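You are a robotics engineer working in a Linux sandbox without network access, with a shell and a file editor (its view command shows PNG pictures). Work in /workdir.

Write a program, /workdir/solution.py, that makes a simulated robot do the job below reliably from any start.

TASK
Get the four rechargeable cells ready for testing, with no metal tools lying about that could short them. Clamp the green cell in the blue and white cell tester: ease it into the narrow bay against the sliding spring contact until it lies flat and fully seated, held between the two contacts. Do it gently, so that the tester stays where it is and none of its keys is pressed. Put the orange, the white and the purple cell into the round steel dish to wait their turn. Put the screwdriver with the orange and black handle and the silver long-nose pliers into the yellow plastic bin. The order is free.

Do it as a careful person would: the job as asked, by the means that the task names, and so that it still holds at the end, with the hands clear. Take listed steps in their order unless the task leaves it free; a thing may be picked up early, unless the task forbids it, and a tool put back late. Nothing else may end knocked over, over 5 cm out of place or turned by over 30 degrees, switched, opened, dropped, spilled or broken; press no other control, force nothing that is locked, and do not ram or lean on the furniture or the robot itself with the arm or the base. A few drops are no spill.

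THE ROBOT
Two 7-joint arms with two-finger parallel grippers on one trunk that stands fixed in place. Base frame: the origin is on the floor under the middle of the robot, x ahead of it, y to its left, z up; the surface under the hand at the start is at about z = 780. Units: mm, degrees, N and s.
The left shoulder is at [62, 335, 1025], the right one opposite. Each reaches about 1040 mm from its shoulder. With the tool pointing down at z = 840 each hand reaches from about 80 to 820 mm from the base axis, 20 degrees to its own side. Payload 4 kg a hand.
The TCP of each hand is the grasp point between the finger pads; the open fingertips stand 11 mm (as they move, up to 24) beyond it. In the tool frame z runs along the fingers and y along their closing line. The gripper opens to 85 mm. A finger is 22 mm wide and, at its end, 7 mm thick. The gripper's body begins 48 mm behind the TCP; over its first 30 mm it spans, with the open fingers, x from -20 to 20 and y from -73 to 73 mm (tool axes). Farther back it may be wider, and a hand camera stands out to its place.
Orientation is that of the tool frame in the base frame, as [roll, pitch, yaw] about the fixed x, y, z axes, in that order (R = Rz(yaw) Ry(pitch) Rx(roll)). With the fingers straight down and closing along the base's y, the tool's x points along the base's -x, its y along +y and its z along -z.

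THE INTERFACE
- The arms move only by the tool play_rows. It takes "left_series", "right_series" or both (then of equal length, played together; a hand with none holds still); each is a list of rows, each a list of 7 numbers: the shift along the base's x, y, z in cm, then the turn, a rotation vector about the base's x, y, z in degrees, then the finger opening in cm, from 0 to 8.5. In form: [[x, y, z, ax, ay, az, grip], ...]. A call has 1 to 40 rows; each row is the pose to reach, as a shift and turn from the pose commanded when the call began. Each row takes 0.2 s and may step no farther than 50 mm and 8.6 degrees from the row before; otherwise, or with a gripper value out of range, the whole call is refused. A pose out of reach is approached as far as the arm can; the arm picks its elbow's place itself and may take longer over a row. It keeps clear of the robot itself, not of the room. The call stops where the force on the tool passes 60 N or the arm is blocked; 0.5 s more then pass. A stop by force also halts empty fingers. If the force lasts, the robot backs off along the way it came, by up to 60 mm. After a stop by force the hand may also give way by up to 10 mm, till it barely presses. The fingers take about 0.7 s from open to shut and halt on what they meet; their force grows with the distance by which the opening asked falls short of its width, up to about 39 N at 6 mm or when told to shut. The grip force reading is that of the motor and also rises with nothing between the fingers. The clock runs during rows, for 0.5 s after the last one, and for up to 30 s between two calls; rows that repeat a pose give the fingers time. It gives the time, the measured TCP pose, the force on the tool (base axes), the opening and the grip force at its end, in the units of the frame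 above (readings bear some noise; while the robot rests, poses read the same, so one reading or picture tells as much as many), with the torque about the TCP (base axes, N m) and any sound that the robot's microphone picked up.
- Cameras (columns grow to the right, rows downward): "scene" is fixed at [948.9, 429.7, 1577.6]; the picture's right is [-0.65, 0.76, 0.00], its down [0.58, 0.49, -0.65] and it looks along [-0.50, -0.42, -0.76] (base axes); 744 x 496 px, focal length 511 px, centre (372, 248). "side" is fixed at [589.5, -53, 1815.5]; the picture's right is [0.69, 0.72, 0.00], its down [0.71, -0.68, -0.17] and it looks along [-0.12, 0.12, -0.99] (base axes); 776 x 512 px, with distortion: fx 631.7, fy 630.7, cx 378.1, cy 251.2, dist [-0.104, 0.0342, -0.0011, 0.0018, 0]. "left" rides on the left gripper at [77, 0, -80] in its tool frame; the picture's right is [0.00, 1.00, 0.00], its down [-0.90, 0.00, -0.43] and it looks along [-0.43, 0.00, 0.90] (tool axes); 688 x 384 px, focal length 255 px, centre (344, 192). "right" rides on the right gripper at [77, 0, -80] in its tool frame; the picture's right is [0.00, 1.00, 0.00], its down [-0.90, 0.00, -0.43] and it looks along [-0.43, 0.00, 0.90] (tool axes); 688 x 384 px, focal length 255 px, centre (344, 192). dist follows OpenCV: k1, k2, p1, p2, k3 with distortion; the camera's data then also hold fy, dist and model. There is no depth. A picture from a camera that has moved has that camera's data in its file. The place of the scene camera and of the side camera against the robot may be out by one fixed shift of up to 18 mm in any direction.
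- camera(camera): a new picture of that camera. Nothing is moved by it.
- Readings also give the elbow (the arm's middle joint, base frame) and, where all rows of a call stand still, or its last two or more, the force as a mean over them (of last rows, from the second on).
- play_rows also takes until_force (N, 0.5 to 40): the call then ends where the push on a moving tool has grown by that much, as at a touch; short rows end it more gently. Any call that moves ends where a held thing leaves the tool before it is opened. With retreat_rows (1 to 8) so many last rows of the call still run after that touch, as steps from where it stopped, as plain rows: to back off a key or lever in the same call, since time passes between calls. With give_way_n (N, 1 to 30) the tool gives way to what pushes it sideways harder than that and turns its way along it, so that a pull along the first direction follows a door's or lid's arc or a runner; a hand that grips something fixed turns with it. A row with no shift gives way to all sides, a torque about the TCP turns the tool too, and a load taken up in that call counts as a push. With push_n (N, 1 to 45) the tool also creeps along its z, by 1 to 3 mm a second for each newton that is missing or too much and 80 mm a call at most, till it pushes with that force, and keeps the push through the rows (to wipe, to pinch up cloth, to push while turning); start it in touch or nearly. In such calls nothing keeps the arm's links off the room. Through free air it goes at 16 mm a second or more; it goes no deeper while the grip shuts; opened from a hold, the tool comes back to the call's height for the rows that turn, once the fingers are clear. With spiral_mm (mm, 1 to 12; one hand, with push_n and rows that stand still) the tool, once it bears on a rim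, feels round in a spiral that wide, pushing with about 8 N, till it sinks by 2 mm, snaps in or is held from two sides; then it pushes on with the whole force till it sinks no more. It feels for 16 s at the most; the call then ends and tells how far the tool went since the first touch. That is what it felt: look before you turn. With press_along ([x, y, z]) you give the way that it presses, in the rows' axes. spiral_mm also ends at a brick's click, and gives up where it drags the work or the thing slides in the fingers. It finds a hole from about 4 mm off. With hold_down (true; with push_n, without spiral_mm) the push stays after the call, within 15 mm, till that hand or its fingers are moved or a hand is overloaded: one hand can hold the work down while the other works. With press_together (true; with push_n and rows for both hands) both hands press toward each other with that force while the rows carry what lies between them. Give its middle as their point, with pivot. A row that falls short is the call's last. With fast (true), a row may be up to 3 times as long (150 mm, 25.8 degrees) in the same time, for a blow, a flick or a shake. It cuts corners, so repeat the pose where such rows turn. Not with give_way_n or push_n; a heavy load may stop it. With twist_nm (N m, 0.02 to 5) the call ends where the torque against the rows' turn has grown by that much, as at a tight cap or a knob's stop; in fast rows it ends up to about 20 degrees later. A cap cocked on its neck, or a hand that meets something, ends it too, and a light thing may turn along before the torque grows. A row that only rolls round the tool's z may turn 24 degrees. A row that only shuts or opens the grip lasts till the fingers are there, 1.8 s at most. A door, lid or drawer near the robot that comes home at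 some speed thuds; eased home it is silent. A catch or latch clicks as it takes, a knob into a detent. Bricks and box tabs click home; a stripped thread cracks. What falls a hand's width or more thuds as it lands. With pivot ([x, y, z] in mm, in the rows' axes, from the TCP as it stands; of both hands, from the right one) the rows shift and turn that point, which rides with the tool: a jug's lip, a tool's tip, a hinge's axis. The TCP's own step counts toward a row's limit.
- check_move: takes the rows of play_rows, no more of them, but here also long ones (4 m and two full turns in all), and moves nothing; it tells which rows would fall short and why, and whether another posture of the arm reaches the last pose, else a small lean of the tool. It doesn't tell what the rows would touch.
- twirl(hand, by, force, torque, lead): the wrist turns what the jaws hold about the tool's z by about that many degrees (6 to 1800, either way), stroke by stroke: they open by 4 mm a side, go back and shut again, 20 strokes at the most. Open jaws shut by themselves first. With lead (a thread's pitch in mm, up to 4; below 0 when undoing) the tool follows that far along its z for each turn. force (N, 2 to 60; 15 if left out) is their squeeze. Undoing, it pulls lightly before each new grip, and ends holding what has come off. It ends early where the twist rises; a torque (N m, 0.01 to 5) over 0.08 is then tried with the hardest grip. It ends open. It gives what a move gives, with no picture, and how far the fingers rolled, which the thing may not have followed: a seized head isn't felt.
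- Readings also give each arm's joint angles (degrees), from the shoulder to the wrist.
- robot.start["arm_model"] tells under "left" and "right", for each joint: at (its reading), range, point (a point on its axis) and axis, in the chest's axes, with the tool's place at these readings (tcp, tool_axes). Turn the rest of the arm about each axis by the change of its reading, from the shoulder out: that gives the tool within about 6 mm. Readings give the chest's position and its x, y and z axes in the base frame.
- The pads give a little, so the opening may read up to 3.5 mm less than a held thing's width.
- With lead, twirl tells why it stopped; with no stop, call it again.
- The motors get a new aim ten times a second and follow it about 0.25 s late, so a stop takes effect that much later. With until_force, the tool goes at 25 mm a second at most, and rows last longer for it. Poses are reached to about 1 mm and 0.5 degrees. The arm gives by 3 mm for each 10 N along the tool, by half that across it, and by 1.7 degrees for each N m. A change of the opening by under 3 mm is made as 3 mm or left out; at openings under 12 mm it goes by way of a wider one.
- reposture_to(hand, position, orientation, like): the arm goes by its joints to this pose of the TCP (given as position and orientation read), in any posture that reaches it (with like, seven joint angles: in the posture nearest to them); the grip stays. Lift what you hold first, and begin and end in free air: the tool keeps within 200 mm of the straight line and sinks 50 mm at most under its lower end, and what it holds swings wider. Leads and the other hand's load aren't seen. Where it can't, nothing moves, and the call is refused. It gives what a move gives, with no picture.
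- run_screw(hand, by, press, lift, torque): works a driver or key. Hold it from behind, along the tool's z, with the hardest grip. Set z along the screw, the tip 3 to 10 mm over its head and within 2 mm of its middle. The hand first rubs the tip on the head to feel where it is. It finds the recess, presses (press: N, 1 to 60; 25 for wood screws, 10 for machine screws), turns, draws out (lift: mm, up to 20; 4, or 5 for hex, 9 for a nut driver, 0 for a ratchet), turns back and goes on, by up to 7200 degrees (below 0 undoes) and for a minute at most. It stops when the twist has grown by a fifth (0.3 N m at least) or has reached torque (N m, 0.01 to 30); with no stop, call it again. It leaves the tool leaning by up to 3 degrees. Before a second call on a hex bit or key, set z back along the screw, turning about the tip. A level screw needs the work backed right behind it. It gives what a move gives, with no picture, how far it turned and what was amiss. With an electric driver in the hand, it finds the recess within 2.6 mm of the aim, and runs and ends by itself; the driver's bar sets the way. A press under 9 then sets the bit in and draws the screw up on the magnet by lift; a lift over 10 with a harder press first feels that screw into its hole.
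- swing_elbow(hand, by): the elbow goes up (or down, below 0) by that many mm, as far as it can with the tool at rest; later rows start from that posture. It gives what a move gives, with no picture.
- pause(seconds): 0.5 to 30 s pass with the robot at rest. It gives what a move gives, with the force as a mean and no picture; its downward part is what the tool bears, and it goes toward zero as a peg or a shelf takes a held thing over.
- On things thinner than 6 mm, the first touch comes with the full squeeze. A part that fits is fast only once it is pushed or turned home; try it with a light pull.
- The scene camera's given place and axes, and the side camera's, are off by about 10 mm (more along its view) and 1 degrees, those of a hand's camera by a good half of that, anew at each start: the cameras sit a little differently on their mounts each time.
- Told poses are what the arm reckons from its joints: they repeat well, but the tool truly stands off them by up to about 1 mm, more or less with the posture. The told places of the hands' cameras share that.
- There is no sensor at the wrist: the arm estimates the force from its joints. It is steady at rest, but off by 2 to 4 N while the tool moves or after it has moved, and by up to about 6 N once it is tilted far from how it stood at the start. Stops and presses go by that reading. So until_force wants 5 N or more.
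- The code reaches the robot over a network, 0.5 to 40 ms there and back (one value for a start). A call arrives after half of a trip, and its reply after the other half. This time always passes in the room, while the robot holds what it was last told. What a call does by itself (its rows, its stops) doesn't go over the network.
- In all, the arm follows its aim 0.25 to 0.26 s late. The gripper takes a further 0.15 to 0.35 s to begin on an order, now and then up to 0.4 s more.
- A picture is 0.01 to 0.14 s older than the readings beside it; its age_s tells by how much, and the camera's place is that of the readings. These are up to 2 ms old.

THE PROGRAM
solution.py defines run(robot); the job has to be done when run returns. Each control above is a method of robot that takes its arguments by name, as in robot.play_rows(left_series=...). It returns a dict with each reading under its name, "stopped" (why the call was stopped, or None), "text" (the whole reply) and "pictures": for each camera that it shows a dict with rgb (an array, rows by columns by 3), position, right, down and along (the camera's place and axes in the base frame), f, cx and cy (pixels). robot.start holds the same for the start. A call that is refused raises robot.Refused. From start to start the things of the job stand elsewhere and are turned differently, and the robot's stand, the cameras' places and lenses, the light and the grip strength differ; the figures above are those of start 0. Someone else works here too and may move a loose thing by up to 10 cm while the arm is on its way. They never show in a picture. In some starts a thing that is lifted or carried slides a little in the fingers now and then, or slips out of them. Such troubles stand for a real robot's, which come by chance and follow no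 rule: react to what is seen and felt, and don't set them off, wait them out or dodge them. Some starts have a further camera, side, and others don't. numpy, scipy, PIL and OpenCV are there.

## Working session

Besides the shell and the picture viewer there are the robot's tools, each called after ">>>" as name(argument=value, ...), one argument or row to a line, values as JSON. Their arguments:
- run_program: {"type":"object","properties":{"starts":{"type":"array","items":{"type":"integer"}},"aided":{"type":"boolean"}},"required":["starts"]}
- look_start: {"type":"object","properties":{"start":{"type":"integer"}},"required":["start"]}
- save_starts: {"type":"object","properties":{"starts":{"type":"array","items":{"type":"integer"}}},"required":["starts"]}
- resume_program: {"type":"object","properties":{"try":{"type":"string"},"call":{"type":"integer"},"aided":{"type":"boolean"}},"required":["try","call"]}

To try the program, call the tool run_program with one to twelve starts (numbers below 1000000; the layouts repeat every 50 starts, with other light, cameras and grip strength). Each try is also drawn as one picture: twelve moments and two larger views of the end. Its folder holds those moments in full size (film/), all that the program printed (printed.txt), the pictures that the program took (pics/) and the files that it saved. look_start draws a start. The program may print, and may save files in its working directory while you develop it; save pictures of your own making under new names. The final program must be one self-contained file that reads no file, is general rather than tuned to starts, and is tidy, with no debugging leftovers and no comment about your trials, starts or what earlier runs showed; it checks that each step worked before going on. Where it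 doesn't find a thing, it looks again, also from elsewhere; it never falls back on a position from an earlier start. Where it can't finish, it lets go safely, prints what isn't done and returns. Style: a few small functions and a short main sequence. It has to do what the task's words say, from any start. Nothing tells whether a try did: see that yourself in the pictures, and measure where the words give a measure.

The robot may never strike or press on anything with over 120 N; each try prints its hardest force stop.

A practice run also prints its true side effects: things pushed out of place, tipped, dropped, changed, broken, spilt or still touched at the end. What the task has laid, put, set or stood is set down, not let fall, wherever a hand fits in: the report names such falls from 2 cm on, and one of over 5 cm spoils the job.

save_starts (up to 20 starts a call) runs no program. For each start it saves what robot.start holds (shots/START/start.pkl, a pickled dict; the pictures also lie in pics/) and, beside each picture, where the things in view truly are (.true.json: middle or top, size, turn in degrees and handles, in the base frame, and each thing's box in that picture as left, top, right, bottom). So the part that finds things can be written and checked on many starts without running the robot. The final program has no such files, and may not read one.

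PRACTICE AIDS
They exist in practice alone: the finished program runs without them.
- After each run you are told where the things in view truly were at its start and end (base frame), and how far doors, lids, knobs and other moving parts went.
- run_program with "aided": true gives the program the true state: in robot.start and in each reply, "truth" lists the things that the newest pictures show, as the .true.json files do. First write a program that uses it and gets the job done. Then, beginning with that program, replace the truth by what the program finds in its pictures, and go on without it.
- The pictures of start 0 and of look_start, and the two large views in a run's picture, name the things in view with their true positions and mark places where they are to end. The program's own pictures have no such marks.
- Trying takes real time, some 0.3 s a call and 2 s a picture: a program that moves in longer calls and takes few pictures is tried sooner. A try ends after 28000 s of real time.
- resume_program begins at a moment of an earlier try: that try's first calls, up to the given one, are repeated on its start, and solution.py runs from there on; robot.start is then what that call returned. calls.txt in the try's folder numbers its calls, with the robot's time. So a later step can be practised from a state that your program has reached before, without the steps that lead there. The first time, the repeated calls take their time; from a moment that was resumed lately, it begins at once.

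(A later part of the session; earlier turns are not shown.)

```bash
cd /workdir; ls; cat runs/012_start11/log.txt | head -150
```

```text
dev
pics
runs
shots
solution.py
src
start0
view
   8.1 right overlook/travel/park/swing [ 250.2 -449.7 1150.4] gap 85.2 F [0.  0.5 1.3] j7 4.3  
   14.7 left scan/overlook/travel/swing [ 355.8  190.9 1082.6] gap 85.2 F [-0.5  1.1  0.5] j7 35.9  
LOOK 0 calibrate/scan/overlook/look
   18.2 left scan/overlook/travel/swing [ 678.4  144.1 1083. ] gap 85.2 F [-2.3  2.   0.3] j7 32.0  
LOOK 1 calibrate/scan/overlook/look
    SPOT bin 0.00   
   24.1 left scan/overlook/travel/swing [ 342.7  176.4 1062.3] gap 85.2 F [ 1.1  0.3 -1.4] j7 4.5  
LOOK 2 calibrate/scan/overlook/look
   27.4 left scan/overlook/travel/swing [ 669.6  127.  1062.8] gap 85.2 F [-0.8  0.9 -0.2] j7 7.9  
LOOK 3 calibrate/scan/overlook/look
    SPOT bin 0.86 [340.1 113.6 780. ] -0.77 err [ 5.1 -1.4  0. ] -0.8  
   36.7 left calibrate/overlook/travel/swing [393.2 119.6 998. ] gap 85.2 F [-1.1 -0.2  1.7] j7 145.4  
LOOK 4 run/calibrate/overlook/look
   41.3 left calibrate/overlook/travel/swing [ 333.8  167.1 1097.5] gap 85.2 F [-1.3  0.9  0. ] j7 69.5  
LOOK 5 run/calibrate/overlook/look
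   49.2 left calibrate/overlook/travel/swing [286.6 107.9 998. ] gap 85.2 F [-3.   1.2  0.1] j7 -71.9  
LOOK 6 run/calibrate/overlook/look
   53.5 left calibrate/overlook/travel/swing [ 346.7   60.4 1097.7] gap 85.2 F [-1.4  0.9  0.8] j7 -142.6  
LOOK 7 run/calibrate/overlook/look
    FIT mount [-4.8  0.5  0.9 -0.   7.9 -9.4 -0.8  0.4  0.2] 0.91
   62.3 left overlook/travel/park/swing [ 249.9  449.8 1150. ] gap 85.2 F [-0.2  0.1 -0.3] j7 4.3  
   66.2 right scan/overlook/travel/swing [ 319.4  -89.2 1083. ] gap 85.2 F [-0.6 -0.7  0.4] j7 -28.4  
LOOK 8 calibrate/scan/overlook/look
   68.6 right scan/overlook/travel/swing [ 576.6  -84.4 1083. ] gap 85.2 F [-1.9  0.5 -0.8] j7 -22.2  
LOOK 9 calibrate/scan/overlook/look
    SPOT tester 0.93 [ 409.7 -205.3  780. ] 11.4 err [-3.9  2.5  0. ] -0.1  
   77.1 right calibrate/overlook/travel/swing [ 478.8 -156.2  989.5] gap 85.2 F [-0.4  0.4  0.9] j7 -141.5  
   81.6 right overlook/travel/lower/move [ 478.3 -156.   890.6] gap 85.2 F [ 0.7 -0.4  0.8] j7 -143.4  
LOOK 10 run/calibrate/overlook/look
   82.8 right travel/swing/rise/move [ 478.  -155.6  990.2] gap 85.2 F [-0.2  0.1  0.2] j7 -141.7  
   86.8 right calibrate/overlook/travel/swing [ 407.  -179.8  991. ] gap 85.2 F [ 0.1 -0.8 -0.6] j7 -73.6  
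LOOK 11 run/calibrate/overlook/look
   94.7 right calibrate/overlook/travel/swing [ 430.8 -252.   989.9] gap 85.2 F [-0.5 -0.7 -0.2] j7 64.0  
   99.2 right overlook/travel/lower/move [ 430.3 -251.7  890.6] gap 85.2 F [-1.   0.8  0.1] j7 63.2  
LOOK 12 run/calibrate/overlook/look
   100.3 right travel/swing/rise/move [ 430.2 -252.5  989.8] gap 85.2 F [ 0.9 -0.4 -1.5] j7 64.1  
   104.9 right calibrate/overlook/travel/swing [ 502.8 -228.   990.6] gap 85.2 F [-1.7  0.7  1. ] j7 142.1  
LOOK 13 run/calibrate/overlook/look
    FIT mount [ 4.2 -2.4  0.3  1.1 -3.1  0.1 -0.2  0.4  0.1] 0.95
   113.0 right overlook/travel/park/swing [ 250.1 -450.6 1150. ] gap 85.2 F [ 1.2 -0.7  0.5] j7 4.8  
   118.5 left scan/overlook/travel/swing [348.8 125.6 989.8] gap 85.2 F [ 0.9 -0.3 -1.1] j7 -91.0  
   119.7 left overlook/travel/lower/move [348.6 126.1 971.7] gap 85.2 F [-0.5  0.3 -0.2] j7 -92.9  
LOOK 14 survey/scan/overlook/look
   120.5 left travel/swing/rise/move [349.2 125.6 990. ] gap 85.2 F [-0.8  2.1 -2.3] j7 -90.9  
   124.3 left scan/overlook/travel/swing [684.6  78.3 990.1] gap 85.2 F [0.6 1.6 0.1] j7 -60.1  
   125.6 left overlook/travel/lower/move [684.4  78.6 971.7] gap 85.2 F [0.  1.  0.2] j7 -60.2  
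LOOK 15 survey/scan/overlook/look
   126.4 left park/swing/rise/move [684.   78.4 990. ] gap 85.2 F [ 0.2  1.7 -1.1] j7 -60.2  
   130.5 left overlook/travel/park/swing [ 249.2  450.  1149.6] gap 85.2 F [-0.2  1.5 -0.8] j7 4.6  
   134.2 right scan/overlook/travel/swing [ 326.2 -106.2 1063.9] gap 85.2 F [ 0.  -1.  -0.3] j7 3.6  
LOOK 16 survey/scan/overlook/look
   136.5 right scan/overlook/travel/swing [ 578.8 -102.1 1063.1] gap 85.2 F [-1.8 -0.2  0.3] j7 2.7  
LOOK 17 survey/scan/overlook/look
    SPOT dish 0.77 [568.2 109.4 780. ] 176.3 err [-1.8 -0.6  0. ] 0.0  
    SPOT green cell 0.94 [263.2 -73.  780. ] -83.0 err [-1.  -0.1  0. ] 0.0  
    SPOT orange cell 0.97 [ 242.6 -139.1  780. ] 141.1 err [-1.1  0.5  0. ] 0.1  
    SPOT purple cell 0.97 [ 426.3 -108.5  780. ] -152.7 err [-0.9  1.   0. ] 0.3  
    SPOT white cell 0.93 [ 599.3 -151.   780. ] -180.0 err [-0.7 -1.   0. ] 0.0  
    SPOT screwdriver 0.89 [435.6  -8.1 780. ] 1.38 err [ 1.5 -0.1  0. ] -0.6  
    SPOT pliers 0.70 [787.5 188.7 780. ] 23.8 err [-2.  -2.5  0.5] -0.6  
JOB pliers
    GRASP left 7.2 [-4.8  0.  24.3] [  0.   5. 180.] 17
    PLACE left 8.7 [7.8 6.1 3.5] 20.0
    GRASP right -1.8 [-83.8 -29.1  25.1] [   0.   20. -172.] 7
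    PLACE right 11.6 [ 54.9 -24.5   3.5] -30.0
   151.7 right pick_up/travel/park/swing [ 249.8 -450.1 1149.8] gap 85.2 F [ 1.2 -0.9 -0.3] j7 5.0  
   155.8 left transfer/pick_up/travel/swing [740.  195.9 989.8] gap 85.2 F [ 0.8  0.7 -1.5] j7 -33.8  
   158.1 left transfer/pick_up/set_grip/move [740.  196.1 989.9] gap 32.8 F [ 0.8  0.6 -1.5] j7 -33.8  
LOOK 18 transfer/pick_up/confirm/look
    SPOT pliers 0.00   
PRINT pliers: the pliers is not where it was
   165.5 left scan/overlook/travel/swing [ 389.4  197.4 1002.4] gap 32.8 F [-2.   1.8  0.5] j7 84.3  
LOOK 19 survey/scan/overlook/look
   169.5 left scan/overlook/travel/swing [ 711.5  156.4 1001.5] gap 32.8 F [-2.1  0.2  0.7] j7 73.4  
LOOK 20 survey/scan/overlook/look
   173.7 left overlook/travel/park/swing [ 250.   449.6 1149.6] gap 32.8 F [-0.1  0.5 -0.4] j7 4.6  
   178.3 right scan/overlook/travel/swing [ 379.7 -125.8  989.8] gap 85.2 F [ 0.1 -1.2  0.7] j7 82.9  
   179.1 right overlook/travel/lower/move [ 379.5 -126.   983.1] gap 85.2 F [-0.7  0.4  1.2] j7 83.1  
LOOK 21 survey/scan/overlook/look
   181.8 right scan/overlook/travel/swing [ 623.3 -136.2  989.7] gap 85.2 F [-1.3 -0.1  0. ] j7 76.5  
   182.6 right overlook/travel/lower/move [ 623.4 -136.   983.4] gap 85.2 F [-0.4  0.2  0.4] j7 76.7  
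LOOK 22 survey/scan/overlook/look
    SPOT pliers 0.72 [787.6 189.3 780. ] 24.4 err [-1.7 -1.9  0.5] 0.0  
    GRASP left 5.7 [-4.8  0.  24.3] [ 0. -5.  0.] 17
    PLACE left 8.7 [7.8 6.1 3.5] 20.0
    GRASP right -1.8 [-83.8 -29.1  25.1] [   0.   20. -172.] 7
    PLACE right 11.6 [ 54.9 -24.5   3.5] -30.0
   193.6 right pick_up/travel/park/swing [ 249.6 -450.1 1149.9] gap 85.2 F [ 0.2 -0.2  0.5] j7 5.2  
   201.3 left transfer/pick_up/travel/swing [740.  197.2 990.3] gap 32.8 F [-1.2  0.4 -1.5] j7 143.4  
   202.6 left transfer/pick_up/set_grip/move [740.  197.3 990.4] gap 32.8 F [-1.2  0.4 -1.7] j7 143.4  
LOOK 23 transfer/pick_up/confirm/look
    SPOT pliers 0.73 [788.3 190.9 780. ] 25.2 err [-0.4 -0.7  0.5] 0.8  
   208.9 left transfer/pick_up/lower/move [779.3 190.1 854.7] gap 32.8 F [-1.1  0.2  1. ] j7 142.4  
LOOK 24 transfer/pick_up/confirm/look
    SPOT pliers 0.76 [788.6 190.5 780. ] 25.1 err [-0.3 -1.2  0.5] 0.7  
   209.7 left transfer/transfer/pick_up/move [781.7 188.9 844.5] gap 32.8 F [-1.6  0.9 -0.2] j7 142.3  
   211.8 left transfer/pick_up/lower/move [784.  188.9 804.5] gap 32.8 F [-1.4 -0.7  0.4] j7 142.0  
   213.7 left transfer/pick_up/set_grip/move [784.  188.9 806.1] gap 16.4 F [-1.4 -0.3  2.7] j7 142.2  
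   214.8 left transfer/pick_up/rise/move [783.3 188.7 833.7] gap 16.4 F [-1.1  0.9 -2.1] j7 142.1  
   216.0 left transfer/pick_up/rise/move [752.6 195.9 943.8] gap 0.0 F [-1.7  1.1  0.3] j7 143.1 stopped in row 4 (left hand): the held thing left the tool; the commanded pose is now the  
   217.3 left pick_up/check_hold/set_grip/move [752.8 195.7 943.8] gap 0.0 F [-1.9  0.3 -0.5] j7 143.0  
   219.2 left check_hold/release/set_grip/move [752.8 195.7 943.8] gap 24.8 F [-1.9  0.3 -0.3] j7 143.0  
PRINT pliers: it has slipped from the fingers
    GRASP left 5.2 [-4.8  0.  24.3] [  0.   5. 180.] 17
    PLACE left 8.7 [7.8 6.1 3.5] 20.0
    GRASP right -1.8 [-83.8 -29.1  25.1] [   0.   20. -172.] 7
    PLACE right 11.6 [ 54.9 -24.5   3.5] -30.0
   222.0 left travel/swing/rise/move [740.  198.3 990.6] gap 24.8 F [ 0.5  0.  -0.1] j7 143.3  
   231.6 left transfer/pick_up/travel/swing [739.6 198.4 990.7] gap 24.8 F [-1.2 -1.4  1.5] j7 -33.7  
   233.3 left transfer/pick_up/set_grip/move [739.9 198.3 989.7] gap 32.8 F [-0.1 -0.2  1.8] j7 -33.6  
LOOK 25 transfer/pick_up/confirm/look
    SPOT pliers 0.00   
PRINT pliers: the pliers is not where it was
   238.8 left scan/overlook/travel/swing [ 358.8  186.2 1072.5] gap 32.8 F [-1.2  0.8  0.2] j7 35.2  
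LOOK 26 survey/scan/overlook/look
   242.2 left scan/overlook/travel/swing [ 682.8  140.  1071.9] gap 32.8 F [-1.8  1.  -0.6] j7 31.8  
LOOK 27 survey/scan/overlook/look
   245.7 left overlook/travel/park/swing [ 250.1  450.1 1150.1] gap 32.8 F [-0.3  1.5 -0.7] j7 4.8  
   251.2 right scan/overlook/travel/swing [ 316.8  -49.8 1013.8] gap 85.2 F [0.2 0.1 0.2] j7 -90.0  
LOOK 28 survey/scan/overlook/look
   253.8 right scan/overlook/travel/swing [ 585.   -45.9 1012.8] gap 85.2 F [-1.  -0.5  1.2] j7 -71.2  
LOOK 29 survey/scan/overlook/look
    SPOT pliers 0.00   
   263.5 right overlook/travel/park/swing [ 249.7 -450.3 1149.5] gap 85.2 F [-0.1 -0.7  0. ] j7 5.3  
   266.8 left scan/overlook/travel/swing [ 348.7  172.7 1052.3] gap 32.8 F [-2.3  1.6  0.6] j7 3.4  
LOOK 30 survey/scan/overlook/look
   270.1 left scan/overlook/travel/swing [ 675.2  125.2 1051.8] gap 32.8 F [0.9 0.2 1. ] j7 8.7  
LOOK 31 survey/scan/overlook/look
   273.9 left overlook/travel/park/swing [ 249.5  450.2 1149.7] gap 32.8 F [0.  1.5 0.8] j7 4.3  
   277.9 right scan/overlook/travel/swing [ 316.2  -88.7 1083.4] gap 85.2 F [ 0.6 -1.6  0.1] j7 -29.4  
LOOK 32 survey/scan/overlook/look
   280.3 right scan/overlook/travel/swing [ 573.6  -83.2 1083.2] gap 85.2 F [-0.6  1.4 -0.1] j7 -23.1  
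LOOK 33 survey/scan/overlook/look
    SPOT pliers 0.00   
   289.6 right overlook/travel/park/swing [ 249.5 -450.  1150.1] gap 85.2 F [0.4 0.2 0.6] j7 4.8  
   295.1 left scan/overlook/travel/swing [348.6 125.6 990.6] gap 32.8 F [-1.   1.  -0.6] j7 -90.2  
   296.4 left overlook/travel/lower/move [349.1 125.8 972.3] gap 32.8 F [-0.2  0.   0. ] j7 -92.1  
LOOK 34 survey/scan/overlook/look
   297.1 left travel/swing/rise/move [349.2 125.7 990.1] gap 32.8 F [ 0.2  0.5 -0.3] j7 -90.2  
   300.9 left scan/overlook/travel/swing [684.3  78.8 989.6] gap 32.8 F [ 0.   2.2 -1.4] j7 -60.4  
   302.2 left overlook/travel/lower/move [684.   78.9 972.5] gap 32.8 F [-0.2  1.3  1.9] j7 -60.1  
LOOK 35 survey/scan/overlook/look
   303.0 left park/swing/rise/move [684.4  78.4 989.7] gap 32.8 F [ 0.6  1.5 -1.9] j7 -60.0  
   307.1 left overlook/travel/park/swing [ 249.8  449.9 1150.3] gap 32.8 F [0.1 1.  0.9] j7 4.6  
   310.8 right scan/overlook/travel/swing [ 326.1 -106.7 1063.1] gap 85.2 F [-0.1 -0.6 -0.4] j7 3.8  
LOOK 36 survey/scan/overlook/look
   313.1 right scan/overlook/travel/swing [ 577.9 -102.4 1063.4] gap 85.2 F [-1.6  0.1 -0.1] j7 2.9  
LOOK 37 survey/scan/overlook/look
    SPOT pliers 0.00   
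   322.5 right overlook/travel/park/swing [ 249.3 -449.9 1150.4] gap 85.2 F [0.2 0.6 0.4] j7 5.3  
```

```bash
cd /workdir; cat src/a_head.py src/b_things.py
```

```text
"""Clamp the green cell in the tester, lay the other cells in the dish and the tools in the bin.

Things are found in the hand cameras' pictures by fitting their outlines. Poses are 4 x 4
matrices in the base frame; lengths are in mm and angles in degrees.
"""
from collections import namedtuple
from dataclasses import dataclass
from itertools import cycle, product

import cv2
import numpy as np
from scipy.optimize import least_squares
from scipy.spatial.transform import Rotation

BENCH = 780.0      # height of the bench top
TRAVEL = 990.0     # at this height the hand and its load clear everything on the bench
REACH = 724.0      # greatest distance from shoulder to wrist
HAND = 310.0       # from the wrist to the TCP
TOUCH = 9.0        # force in N that ends a guarded move
SPREAD = 16.0      # by this much the fingers open wider than what they grip
PIXEL = 2.0        # mm to a pixel of a plan view
ATTEMPTS = 6
LOOKOUTS = {'left': [(390, 150), (720, 110)], 'right': [(370, -70), (630, -80)]}
GLANCES = [(400, -20), (380, 0), (300, 60), (330, -60)]    # the camera's height and turn over a lookout


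class Trouble(Exception):
    """A step did not work."""


# ---------------------------------------------------------------- geometry

def frame(x=0.0, y=0.0, z=0.0, yaw=0.0, pitch=0.0, roll=0.0):
    """The pose with this shift and turn; a stack of poses if given arrays."""
    values = np.stack(np.broadcast_arrays(x, y, z, roll, pitch, yaw), -1).astype(float)
    pose = np.zeros(values.shape[:-1] + (4, 4))
    pose[..., :3, :3] = Rotation.from_euler('xyz', values[..., 3:], degrees=True).as_matrix()
    pose[..., :3, 3] = values[..., :3]
    pose[..., 3, 3] = 1
    return pose


DOWN = frame(pitch=180)
inverse = np.linalg.inv


def carry(pose, points):
    """Points of a pose's own frame in the frame outside it."""
    return np.asarray(points, float) @ np.swapaxes(pose[..., :3, :3], -1, -2) + pose[..., None, :3, 3]


def unit(vectors):
    return vectors / np.linalg.norm(vectors, axis=-1, keepdims=True)


def heading(pose):
    return np.degrees(np.arctan2(pose[..., 1, 0], pose[..., 0, 0]))


def apart(a, b):
    """Distance between two poses, seen from above."""
    return np.hypot(a[..., 0, 3] - b[..., 0, 3], a[..., 1, 3] - b[..., 1, 3])


def grid(*axes):
    """All combinations of the values on the axes, as one array for each axis."""
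    return np.array(list(product(*axes)), float).T


def beads(rods):
    """Balls (x, y, z, radius) strung along rods (start, end, radius)."""
    return np.vstack([np.linspace((*a, r), (*b, r), 2 + int(np.linalg.norm(np.subtract(a, b)) / r))
                      for a, b, r in rods])


def fingertip(gap):
    """How far the fingertips stand beyond the TCP."""
    return np.sqrt(57.5 ** 2 - (gap / 2 - 5.5) ** 2) - 33


def hand_balls(gap):
    """The gripper and its camera as balls in the tool frame."""
    y, z = gap / 2, fingertip(gap)
    crank = np.arccos((y - 5.5) / 57.5) - 0.99
    link = [(y + 8, z - 42), (y + 25.5, z - 51), (30.6 + 31.7 * np.cos(crank), 31.7 * np.sin(crank) - 84), (30, -84)]
    rods = [((x, y + 3.5, z - 3.5), (x, y + 3.5, z - 12), 3.5) for x in (-7.5, 0, 7.5)]
    rods += [((x, y + 6.5, z - 13), (x, y + 8, z - 42), 6.5) for x in (-5, 5)]
    rods += [((x, y + 8, z - 44), (x, 13, -78), 7) for x in (-13, 13)]
    rods += [((x, *a), (x, *b), 6.8) for a, b in zip(link, link[1:]) for x in (-7, 7)]
    rods += [((0, 15, -85), (0, 15, -110), 24), ((0, 0, -140), (0, 0, -300), 40),
             ((82, 5, -100), (40, 5, -135), 18), ((-44, 5, -98), (-44, 5, -120), 15),
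             ((60, 0, -165), (60, 25, -165), 24)]
    half = beads(rods)
    return np.vstack([half, half * [1, -1, 1, 1]])


def clearance(poses, balls, things):
    """For each pose, the room between its balls and the things, also on the way down to it."""
    points = carry(poses, balls[:, :3])
    room = np.full(len(poses), 99.0)
    for thing in things:
        for a, b, radius, top in thing.shape.walls:
            start, end = carry(thing.pose, [(*a, top), (*b, top)])
            along, offset = (end - start)[:2], points[..., :2] - start[:2]
            share = np.clip(offset @ along / (along @ along), 0, 1)
            beside = np.linalg.norm(offset - share[..., None] * along, axis=-1) - radius
            over = np.maximum(points[..., 2] - start[2], 0)
            distance = np.where(over > 0, np.hypot(np.maximum(beside, 0), over), beside)
            room = np.minimum(room, (distance - balls[:, 3]).min(-1))
    return room


# ---------------------------------------------------------------- the things

BAY_WALL = 5.0     # height of the bay's side walls over its floor

Edge = namedtuple('Edge', 'points normals colour facing round weight')


@dataclass
class Shape:
    """A thing's build, in a frame that lies on its support with x along the thing."""
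    edges: list              # what the cameras see of it
    walls: list              # what is in the hand's way: (start, end, radius, height)
    axis: float              # height of its middle line, or of a container's rim
    least: float             # the least match that counts as finding it
    body: np.ndarray = None  # balls that stand for it while it is carried
    grips: list = None       # where to grip it: (x, y, yaw, width)
    bite: float = 0          # how far the fingertips go past its middle line
    round: bool = False
    floor: float = 0         # height of a container's floor
    room: tuple = None       # half length and breadth of that floor


def edge(corners, height, colour, facing=0, round=False):
    """A line with the colour on its left.

    With facing 1 it shows only from its right side, with -1 only from its left. A round edge is
    the flank of a body turned about the x axis.
    """
    corners = np.column_stack([corners, np.broadcast_to(height, len(corners))])
    run = np.r_[0, np.cumsum(np.linalg.norm(np.diff(corners, axis=0), axis=1))]
    stations = np.linspace(0, run[-1], int(np.clip(run[-1] / 4, 4, 40)) + 1)
    line = np.column_stack([np.interp(stations, run, column) for column in corners.T])
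    normals = np.cross(np.diff(line, axis=0), (0, 0, 1))
    return Edge((line[1:] + line[:-1]) / 2, unit(normals), colour, facing, round, 0.5 if facing else 1)


def both_sides(corners, *rest, **more):
    """An edge and its mirror image across the x axis."""
    return [edge(corners, *rest, **more), edge([(x, -y) for x, y in corners[::-1]], *rest, **more)]


def ring(radius, start=0, end=360):
    angles = np.radians(np.linspace(start, end, 17))
    return radius * np.column_stack([np.cos(angles), np.sin(angles)])


def cell_shape(colour):
    """An end that faces the camera shows the top of its metal contact, the other that of the sleeve."""
    edges = both_sides([(22, 7), (-22, 7)], 7, colour, round=True)
    for side, (arc, facing) in product((1, -1), [(ring(4.2, 65, 115), 1), (ring(6, 45, 135), -1)]):
        edges.append(edge([(24.4 * side, -y * side) for y in arc[:, 0]], 7 + arc[:, 1], colour, facing))
    return Shape(edges, [((-20, 0), (20, 0), 7, 14)], 7, 0.72, beads([((-19, 0, 7), (19, 0, 7), 7)]),
                 grips=[(0, 0, 0, 14)], bite=4, round=True)


def screwdriver_shape():
    edges = both_sides([(28, 13.4), (8, 16.4), (-26, 15.4)], 15, 'dark', round=True)
    edges += both_sides([(55, 12.4), (37, 12.4)], 15, 'orange', round=True)
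    edges += both_sides([(150, 2.6), (66, 2.6)], 15, 'steel', round=True)
    edges += [edge([(33.5, 8), (33.5, -8)], 26, 'orange'), edge([(-29, -9), (-29, 9)], 28, 'orange'),
              edge([(-45, 7), (-46, 0), (-45, -7)], 21, 'orange')]
    rods = [(-31, 20, 16), (30, 47, 13), (62, 155, 3.5)]
    return Shape(edges, [((a, 0), (b, 0), r, 15 + r) for a, b, r in rods], 15, 0.64,
                 beads([((a, 0, 15), (b, 0, 15), r) for a, b, r in rods]),
                 grips=[(0, 0, 0, 32), (10, 0, 0, 32)], bite=10, round=True)


def pliers_shape(opening):
    """The frame lies under the pivot, with x toward the nose."""
    def swung(points):
        return carry(frame(yaw=-opening / 2), [(x, y, 0) for x, y in points])[:, :2].tolist()

    jaw = [(x, -y) for x, y in swung([(44, -1), (13, -6.8), (1, -8.3), (-8, -9)])]
    outer = swung([(-15, 9.5), (-27, 12.8), (-41, 19), (-51, 24), (-64, 28.7), (-77, 31), (-92, 30), (-106, 26)])
    inner = swung([(-105, 22.5), (-92, 25.5), (-78, 26), (-65, 22.7), (-48, 15), (-31, 6.8)])
    edges = [edge for line in (jaw, outer, inner) for edge in both_sides(line, 3.5, 'steel')]
    spine = [(42, 0), (0, 0), (-20, 0)] + swung([(-50, 19), (-77, 28), (-106, 24)])
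    walls = [((a[0], a[1] * side), (b[0], b[1] * side), radius, 7)
             for a, b, radius in zip(spine, spine[1:], (4, 9, 6, 4, 3)) for side in (1, -1)]
    handle = zip(swung([(-57, 22.6), (-76, 28)]), (22, 8))
    grips = [(x, y * side, -side * (slope + opening / 2), 7) for (x, y), slope in handle for side in (1, -1)]
    return Shape(edges, walls, 3.5, 0.6, beads([((*a, 3.5), (*b, 3.5), r) for a, b, r, _ in walls]),
                 grips=[(-3, 0, 0, 17)] + grips, bite=4.2)


def bin_shape():
    """The low front is at -x."""
    rim = [[(110, 75), (-110, 75)], [(-117, 73.5), (-117, 69.5)], [(117.4, 0), (117.4, 68)]]
    foot = [[(105, 71.7), (-105, 71.7)], [(114.3, 0), (114.3, 65)], [(-114.3, 65), (-114.3, 0)]]
    edges = [edge for line in rim for edge in both_sides(line, 124.5, 'yellow', facing=-1)]
    edges += [edge for line in foot for edge in both_sides(line, 2.3, 'yellow', facing=1)]
    edges += both_sides([(-116.3, 55), (-116.3, 0)], 69, 'yellow', facing=-1)
    walls = [((-116, 73.5 * side), (116, 73.5 * side), 1.5, 125) for side in (1, -1)]
    walls += [((-114, 72 * side), (-114, 64 * side), 3, 125) for side in (1, -1)]
    walls += [((111.5, -70), (111.5, 70), 6, 125), ((-114, -70), (-114, 70), 3, 70)]
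    return Shape(edges, walls, 125, 0.75, floor=3.5, room=(112, 70))


def dish_shape():
    edges = [edge(ring(73.5, start, start + 90), 42, 'rim') for start in range(0, 360, 90)]
    rim = ring(71)
    return Shape(edges, [(a, b, 4, 42) for a, b in zip(rim, rim[1:])], 42, 0.54,
                 round=True, floor=14, room=(60, 60))


def tester_shape():
    """The frame lies under the middle of the bay, with x from the spring to the fixed contact."""
    face = [[(104, 22.5), (-22, 22.5)], [(-22, -44.4), (104, -44.4)],
            [(114.4, -32), (114.4, 12)], [(-34.8, -15), (-34.8, -33)]]
    screen = [[(70.8, -33), (70.8, 17)], [(73, 19.1), (102, 19.1)],
              [(104.3, 17), (104.3, -33)], [(102, -35.3), (73, -35.3)]]
    edges = [edge(line, 18.5, 'pale') for line in face + screen]
    for height, facing in ((18.5, -1), (23, 1)):
        edges += both_sides([(-22, 12.4), (24, 12.4)], height, 'pale', facing)
    return Shape(edges, [((-26, y), (109, y), 12, 25) for y in (-35, -10, 15.5)], 18, 0.72, floor=18, room=(30, 12))


class Thing:
    def __init__(self, name, *shapes, home=None):
        self.name, self.shapes, self.home = name, shapes, home
        self.shape, self.pose = shapes[0], None
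        self.tried, self.done = [], False

    def middle(self):
        return carry(self.pose, np.vstack([line.points for line in self.shape.edges])).mean(0)

    def encloses(self, pose):
        place = (inverse(self.pose) @ pose)[:2, 3] / self.shape.room
        return np.linalg.norm(place, 2 if self.shape.round else np.inf) < 1
```

```bash
cd /workdir; cat src/c_see.py src/d_arm.py
```

```text
# ---------------------------------------------------------------- seeing

def colour_maps(rgb):
    """For each colour two pictures: one that steps down by 1 or more at its edges, one that is 1 on it."""
    image = cv2.GaussianBlur(rgb.astype(np.float32), (0, 0), 0.6)
    r, g, b = cv2.split(image)
    grey = (r + g + b) / 3 + 15
    light = np.log(grey)
    vivid = np.ptp(image, axis=2) / (image.max(2) + 20)
    warmth = cv2.GaussianBlur(((r + g) / 2 - b) / grey, (0, 0), 0.8)
    around = cv2.medianBlur(np.clip(warmth * 100 + 100, 0, 255).astype(np.uint8), 61) / np.float32(100) - 1
    hues = {'green': (g - np.maximum(r, b)) / 18, 'purple': ((r + b) / 2 - g - 0.2 * abs(b - r)) / 16,
            'orange': (r - g - 0.3 * abs(g - b)) / 18, 'yellow': (np.minimum(r, g) - b) / 25}
    maps = {name: (hue, 2 * hue - 0.5) for name, hue in hues.items()}
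    bright, plain = (grey - 70) / 30, (0.55 - vivid) / 0.2
    maps.update(pale=(r / 35, bright), dark=(-light / 0.25, (170 - grey) / 30),
                white=((light + 3 * abs(warmth - around)) / 0.15, np.minimum(bright, (0.35 - vivid) / 0.1)),
                steel=((4 * abs(warmth - around) - light) / 0.2, plain),
                rim=(light / 0.15, np.minimum(plain, bright + 1)))
    return {name: (steps, np.clip(cover, 0, 1)) for name, (steps, cover) in maps.items()}


def sample(image, pixels):
    """The image's values at a table of (column, row) places."""
    places = (pixels - 0.5).astype(np.float32)
    return cv2.remap(image, places, None, cv2.INTER_LINEAR, borderMode=cv2.BORDER_REPLICATE)


class View:
    """A picture from a hand camera, with a mask of what the hand and its load leave free."""

    def __init__(self, picture, arm):
        self.arm, self.tool = arm, arm.pose
        self.focal, self.centre = picture['f'], np.array([picture['cx'], picture['cy']])
        self.maps = colour_maps(picture['rgb'])
        self.free = np.zeros(picture['rgb'].shape[:2], np.uint8)
        self.free[4:-4, 4:-4] = 1
        self.hide(inverse(arm.mount), hand_balls(arm.gap))

    def local(self, pose):
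        """A pose as the camera sees it."""
        return inverse(self.tool @ self.arm.mount) @ pose

    def eye(self):
        return (self.tool @ self.arm.mount)[:3, 3]

    def pixels(self, points):
        return points[..., :2] / np.maximum(points[..., 2:], 1) * self.focal + self.centre

    def hide(self, pose, balls):
        centres = carry(pose, balls[:, :3])
        for pixel, depth, radius in zip(self.pixels(centres), centres[:, 2], balls[:, 3]):
            if depth > 40:
                cv2.circle(self.free, pixel.astype(int).tolist(), int(radius * self.focal / depth) + 2, 0, -1)

    def shows(self, pixels):
        column, row = np.clip(pixels, 0, np.subtract(self.free.shape[::-1], 1)).astype(int).T
        return self.free[row, column].T > 0


Trace = namedtuple('Trace', 'points across pixels weights match share')


def trace(view, line, pose, span):
    """Where an edge truly runs in a picture, within span mm of where the pose puts it."""
    eye = inverse(pose)[:3, 3]
    points = line.points
    due = line.facing * ((eye - points) * line.normals).sum(1) >= 0
    if line.round:
        centres = points * (1, 0, 1)
        points = centres + points[:, 1:2] * unit(np.cross((1, 0, 0), centres - eye))
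    local = carry(pose, points)
    pixels = view.pixels(local)
    along = unit(view.pixels(carry(pose, points + np.cross((0, 0, 1), line.normals))) - pixels)
    keep = due & view.shows(pixels)
    if keep.sum() < 3:
        return None
    points, pixels, along = points[keep], pixels[keep], along[keep]
    across = along[:, ::-1] * (-1, 1)
    scale = view.focal / np.median(local[keep, 2])
    width = max(span * scale, 1.5)
    offsets = np.arange(-np.ceil(width) - 2, np.ceil(width) + 2.1, 0.5)
    rays = pixels[:, None] + offsets[:, None] * across[:, None]
    steps, cover = view.maps[line.colour]
    strips = [sample(steps, rays + k * along[:, None]) for k in (-1, 0, 1)]
    profile = sum(strips) / 3
    step, offsets = profile[:, :-6] - profile[:, 6:], offsets[3:-3]
    askew = 1.5 * (strips[0] - strips[2])[:, 3:-3] / np.maximum(abs(step), 0.5)
    step = abs(step) if line.colour == 'rim' else step
    worth = sample(cover, rays[:, :-6]) * np.exp(-askew ** 2)
    best = 1 + (step * worth * np.exp(-0.5 * (offsets / width) ** 2))[:, 1:-1].argmax(1)
    rows = np.arange(len(step))
    before, peak, after = (step[rows, best + k] for k in (-1, 0, 1))
    shift = offsets[best] + np.clip((after - before) / np.maximum(2 * peak - before - after, 1e-3) / 4, -2, 2)
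    weights = np.clip(peak, 0, 1) * worth[rows, best]
    match = np.mean(weights * np.exp(-0.5 * (shift / (0.8 + scale)) ** 2))
    return Trace(points, across, pixels + shift[:, None] * across, weights, match, keep.mean())


def fit(views, shape, model, slack, spans, need=0.6):
    """Fit an outline to pictures; give the values found and how well it matches (0 to 1).

    model(values, view) is the thing's pose as that camera sees it, and slack is how far each value
    may be expected to lie from zero. One more value takes up the swelling of blurred edges. A full
    match needs the given share of the outline in view.
    """
    def traces(view, span):
        found = (trace(view, line, model(values[:-1], view), span) for line in shape.edges)
        return [each for each in found if each]

    def misfit(values, tolerance):
        parts = [values[:-1] / slack / 2]
        for view, (points, across, pixels, weights) in targets:
            seen = view.pixels(carry(model(values[:-1], view), points))
            off = ((seen - pixels) * across).sum(1) + values[-1]
            parts += [weights * np.sign(off) * tolerance * np.sqrt(np.log1p((off / tolerance) ** 2)),
                      weights * values[-1] / 3]
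        return np.concatenate(parts)

    values = np.zeros(len(slack) + 1)
    for span in spans:
        targets = [(view, [np.concatenate(column) for column in list(zip(*found))[:4]])
                   for view in views for found in [traces(view, span)] if found]
        values = least_squares(misfit, values, args=[0.3 + span / 5], max_nfev=8).x
    found = [each for view in views for each in traces(view, 2)]
    expected = len(views) * sum(line.weight for line in shape.edges)
    shares = sum(each.share for each in found)
    return values[:-1], sum(each.match * each.share for each in found) / max(shares, need * expected)


def slopes(view, plan, colour, height, facing):
    """How a colour falls off along x and y at a grid of places, where such an edge can show."""
    pixels = view.pixels(carry(view.local(frame(z=height)), plan))
    steps, cover = view.maps[colour]
    steps = np.minimum(steps, 2) if colour == 'yellow' else steps
    flat = cv2.GaussianBlur(sample(cv2.GaussianBlur(steps, (0, 0), 0.7), pixels), (0, 0), 0.7)
    slope = -(cv2.Sobel(flat, -1, 1, 0) + 1j * cv2.Sobel(flat, -1, 0, 1)) / 4
    toward = (view.eye() - plan) @ (1, -1j, 0)
    slope *= view.shows(pixels) & (facing * (slope * toward).real >= 0)
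    slope = (slope / np.hypot(abs(slope), 0.5)) ** (2 if colour == 'rim' else 1)
    slope *= cv2.blur(sample(cv2.dilate(cover, None), pixels), (3, 3))
    return slope.real.astype(np.float32), slope.imag.astype(np.float32)


def candidates(view, shape, centre, radius, count=4):
    """The likeliest poses of an outline round a place on its support, from plan views of a picture."""
    points = np.vstack([line.points for line in shape.edges])
    middle = (points.min(0) + points.max(0)) / 2 * (1, 1, 0)
    extent = np.linalg.norm((points - middle)[:, :2], axis=1).max()
    half, margin = int(radius / PIXEL), int(extent / PIXEL) + 2
    ticks = np.arange(-half - margin, half + margin) * PIXEL
    plan = centre + np.stack(np.broadcast_arrays(ticks, ticks[:, None], 0), -1)
    layers = [(line.colour, round(line.points[:, 2].mean()), line.facing) for line in shape.edges]
    fields = {layer: slopes(view, plan, *layer) for layer in set(layers)}

    best, best_yaw = np.zeros((2, 2 * half, 2 * half), np.float32)
    for yaw in np.arange(0, 360, min(np.degrees(5 / extent), 10)):
        score, turn = np.zeros_like(best), frame(yaw=yaw)
        for line, layer in zip(shape.edges, layers):
            stride = 1 + len(line.points) // 9
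            places = np.rint(carry(turn, line.points[::stride] - middle)[:, :2] / PIXEL).astype(int) + margin
            normals = (carry(turn, line.normals[::stride]) @ (1, 1j, 0)) ** (2 if line.colour == 'rim' else 1)
            for (column, row), normal in zip(places, normals * line.weight / len(places)):
                for field, part in zip(fields[layer], (normal.real, normal.imag)):
                    cv2.scaleAdd(field[row:row + 2 * half, column:column + 2 * half], part, score, score)
        best_yaw[score > best] = yaw
        best = np.maximum(best, score)

    best /= sum(line.weight for line in shape.edges)
    peaks = np.argwhere((best == cv2.dilate(best, np.ones((9, 9)))) & (best > 0.15))
    peaks = sorted(map(tuple, peaks), key=lambda peak: -best[peak])[:count]
    return [frame(*plan[row + margin, column + margin], best_yaw[row, column]) @ frame(*-middle)
            for row, column in peaks]


Sighting = namedtuple('Sighting', 'match pose shape')


def refine(view, shape, pose, need=0.6):
    """The sighting near a pose; an uncalibrated camera may misjudge its height."""
    slack = (10, 10, 0.1 if view.arm.calibrated else 8, 10)
    values, match = fit([view], shape, lambda values, view: view.local(pose @ frame(*values)),
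                        slack, (7, 4, 2), need)
    return Sighting(match, pose @ frame(values[0], values[1], 0, values[3]), shape)


def search(view, thing, things):
    """Sightings of a thing on the bench or in a container, but not behind or within another thing."""
    eye = view.eye()
    centre, radius = (eye, 300) if thing.pose is None else (thing.pose[:3, 3], 140)
    others = [other for other in things if other is not thing and other.pose is not None]
    for shape in thing.shapes:
        for pose in candidates(view, shape, np.array([*centre[:2], BENCH]), radius):
            ray = eye - carry(pose, [(0, 0, shape.axis)])[0]
            container = None
            for other in others:
                raised = frame(*ray * other.shape.floor / ray[2]) @ pose
                if thing.home and other.shape.room and other.encloses(raised):
                    pose, container = raised, other
            start = carry(pose, [(0, 0, shape.axis)])[0]
            sight = beads([(start, (start + eye) / 2, 2)])
            if clearance(frame()[None], sight, [other for other in others if other is not container]) > -4:
                yield refine(view, shape, pose)


def spot(thing, views, things):
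    """Find a thing in these pictures and note its pose; give the match, or 0 if it does not show.

    Where it was before, a poorer match will do, as it may be partly hidden.
    """
    least, sightings = thing.shape.least, []
    if thing.pose is not None:
        sightings = [each for view in views for each in [refine(view, thing.shape, thing.pose, 0.3)]
                     if each.match > least * (0.7 if apart(each.pose, thing.pose) < 5 else 1)]
    if all(each.match < least + 0.12 for each in sightings):
        sightings += [each for view in views for each in search(view, thing, things) if each.match > least]
    if not sightings:
        return 0
    match, thing.pose, thing.shape = max(sightings, key=lambda each: each.match)
    return match


def gauge(view, shape, tool):
    """The tool's pose in the frame of its load, which may slide and tilt between the pads."""
    def slid(values):
        return tool @ frame(values[0], 0, values[1], pitch=values[2])

    values, match = fit([view], shape, lambda values, view: inverse(slid(values) @ view.arm.mount),
                        (3, 1, 2), (10, 5, 2, 1))
    return slid(values) if match > 0.72 else tool


def fit_mount(arm, thing, views):
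    """Find how the camera sits on the hand, from views of one thing from several sides."""
    def model(values, view):
        return inverse(view.tool @ arm.mount @ frame(*values[3:])) @ thing.pose @ frame(*values[:2], 0, values[2])

    values, match = fit(views, thing.shape, model, (10, 10, 5, 6, 6, 6, 0.7, 0.7, 0.7), (14, 8, 4, 2, 1))
    if match > thing.shape.least:
        arm.mount, arm.calibrated = arm.mount @ frame(*values[3:]), True
        thing.pose = thing.pose @ frame(*values[:2], 0, values[2])
    return match

# ---------------------------------------------------------------- the arms

class Arm:
    def __init__(self, robot, side):
        self.robot, self.side = robot, side
        self.sign = 1 if side == 'left' else -1
        self.shoulder = frame(62, 335 * self.sign, 1025)
        self.mount = frame(77, 0, -80, yaw=90, roll=-25.4)
        self.other, self.parked, self.calibrated = None, False, False
        self.load = self.grasp = None
        self.glances = cycle(GLANCES)
        self.read(robot.start)
        self.aim, self.grip = self.pose, 85.0

    def read(self, reply):
        self.pose = frame(*reply[self.side + '_position'], *reply[self.side + '_orientation'][::-1])
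        self.gap = reply[self.side + '_finger_gap']

    def wrist(self, pose):
        """The wrist's place as seen from the shoulder."""
        return pose[..., :3, 3] - HAND * pose[..., :3, 2] - self.shoulder[:3, 3]

    def posture(self, pose):
        """Shoulder and wrist angles of the elbow-up posture for a pose."""
        wrist = self.wrist(pose)
        bearing = np.degrees(np.arctan2(wrist[..., 1], wrist[..., 0]))
        return -self.sign * bearing, self.sign * (bearing - heading(pose @ DOWN)) % 360 - 180

    def strain(self, poses):
        """A cost for poses that are out of reach or twist the wrist near its end."""
        beyond = np.linalg.norm(self.wrist(poses), axis=-1) > REACH
        return 100 * beyond + np.maximum(abs(self.posture(poses)[1]) - 120, 0) / 15

    def above(self, pose, rise=None):
        """The pose raised, by default to the travel height, and drawn in to stay in reach."""
        raised = frame(z=max(TRAVEL - pose[2, 3], 0) if rise is None else rise) @ pose
        wrist = self.wrist(raised)
        share = np.sqrt(REACH ** 2 - wrist[2] ** 2) / np.hypot(*wrist[:2])
        return frame(*wrist[:2] * min(share - 1, 0)) @ raised

    def move(self, goal, grip=None, step=40.0, settle=0, **guard):
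        """Go straight to a pose; tell whether the hand got there."""
        self.grip = self.grip if grip is None else min(grip, 85.0)
        shift = goal[:3, 3] - self.aim[:3, 3]
        turn = Rotation.from_matrix(goal[:3, :3] @ self.aim[:3, :3].T).as_rotvec(degrees=True)
        count = min(1 + int(max(np.linalg.norm(shift) / step, np.linalg.norm(turn) / 7)), 36)
        shares = [k / count for k in range(1, count + 1)] + [1] * settle
        rows = [np.r_[shift * s / 10, turn * s, self.grip / 10].tolist() for s in shares]
        reply = self.robot.play_rows(**{self.side + '_series': rows}, **guard)
        self.read(reply)
        arrived = not reply['stopped'] and 'out of reach' not in reply['text']
        self.aim = goal if arrived else self.pose
        return arrived

    def set_grip(self, grip):
        self.move(self.aim, grip, settle=3)

    def lower(self, goal):
        """Go down gently, stopping at a touch; tell how far the hand is from the goal."""
        self.move(goal, step=10, until_force=TOUCH)
        return np.linalg.norm(self.pose[:3, 3] - goal[:3, 3])

    def rise(self):
        if self.aim[2, 3] < TRAVEL - 100:
            self.move(self.above(self.aim, 30), step=15)
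        if self.aim[2, 3] < TRAVEL - 10:
            self.move(self.above(self.aim))

    def swing(self, goal):
        """Rise, then go through free air to a pose, in the elbow-up posture."""
        self.rise()
        shoulder, wrist = self.posture(goal)
        try:
            reply = self.robot.reposture_to(
                hand=self.side, position=goal[:3, 3].tolist(),
                orientation=Rotation.from_matrix(goal[:3, :3]).as_euler('xyz', degrees=True).tolist(),
                like=[float(shoulder), 30, 0, 80, 0, 70, float(np.clip(wrist, -155, 155))])
        except self.robot.Refused as refusal:
            raise Trouble(f'the arm cannot go there ({refusal})')
        self.read(reply)
        self.aim = self.pose if reply['stopped'] else goal
        if reply['stopped']:
            raise Trouble(f"the arm was stopped ({reply['stopped']})")

    def park(self):
        if not self.parked:
            self.swing(frame(250, 450 * self.sign, 1150, yaw=180 + 30 * self.sign) @ DOWN)
            self.parked = True

    def travel(self, goal):
        self.other.park()
        self.parked = False
        self.swing(self.above(goal))
        if goal[2, 3] < TRAVEL - 5:
            self.lower(goal)

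    def look(self):
        """A view from where the hand is, which also shows how a load sits in the fingers."""
        view = View(self.robot.camera(camera=self.side)['pictures'][self.side], self)
        if self.load:
            self.grasp = self.grasp._replace(tool=gauge(view, self.load.shape, self.grasp.tool))
            view.hide(inverse(self.grasp.tool @ self.mount), self.load.shape.body)
        return view

    def overlook(self, x, y, height, turn=0):
        """A view from straight above a place on the bench."""
        outward = np.degrees(np.arctan2(y - self.shoulder[1, 3], x - self.shoulder[0, 3]))
        tool = frame(yaw=outward + 180 + turn, pitch=15) @ DOWN
        camera = (tool @ self.mount)[:3, 3]
        self.travel(self.above(frame(*[x, y, BENCH + height] - camera) @ tool, 0))
        return self.look()

    def scan(self):
        """Views over this arm's side of the bench, from other angles each time."""
        height, turn = next(self.glances)
        return [self.overlook(x, y, height, turn) for x, y in LOOKOUTS[self.side]]

    def release(self):
        self.set_grip(self.grasp.width + SPREAD / 2)
        self.load = None

    def check_hold(self):
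        if self.gap < self.grasp.width - 3:
            self.set_grip(0)
        if self.gap < 1.5:
            self.release()
            raise Trouble('it has slipped from the fingers')
```

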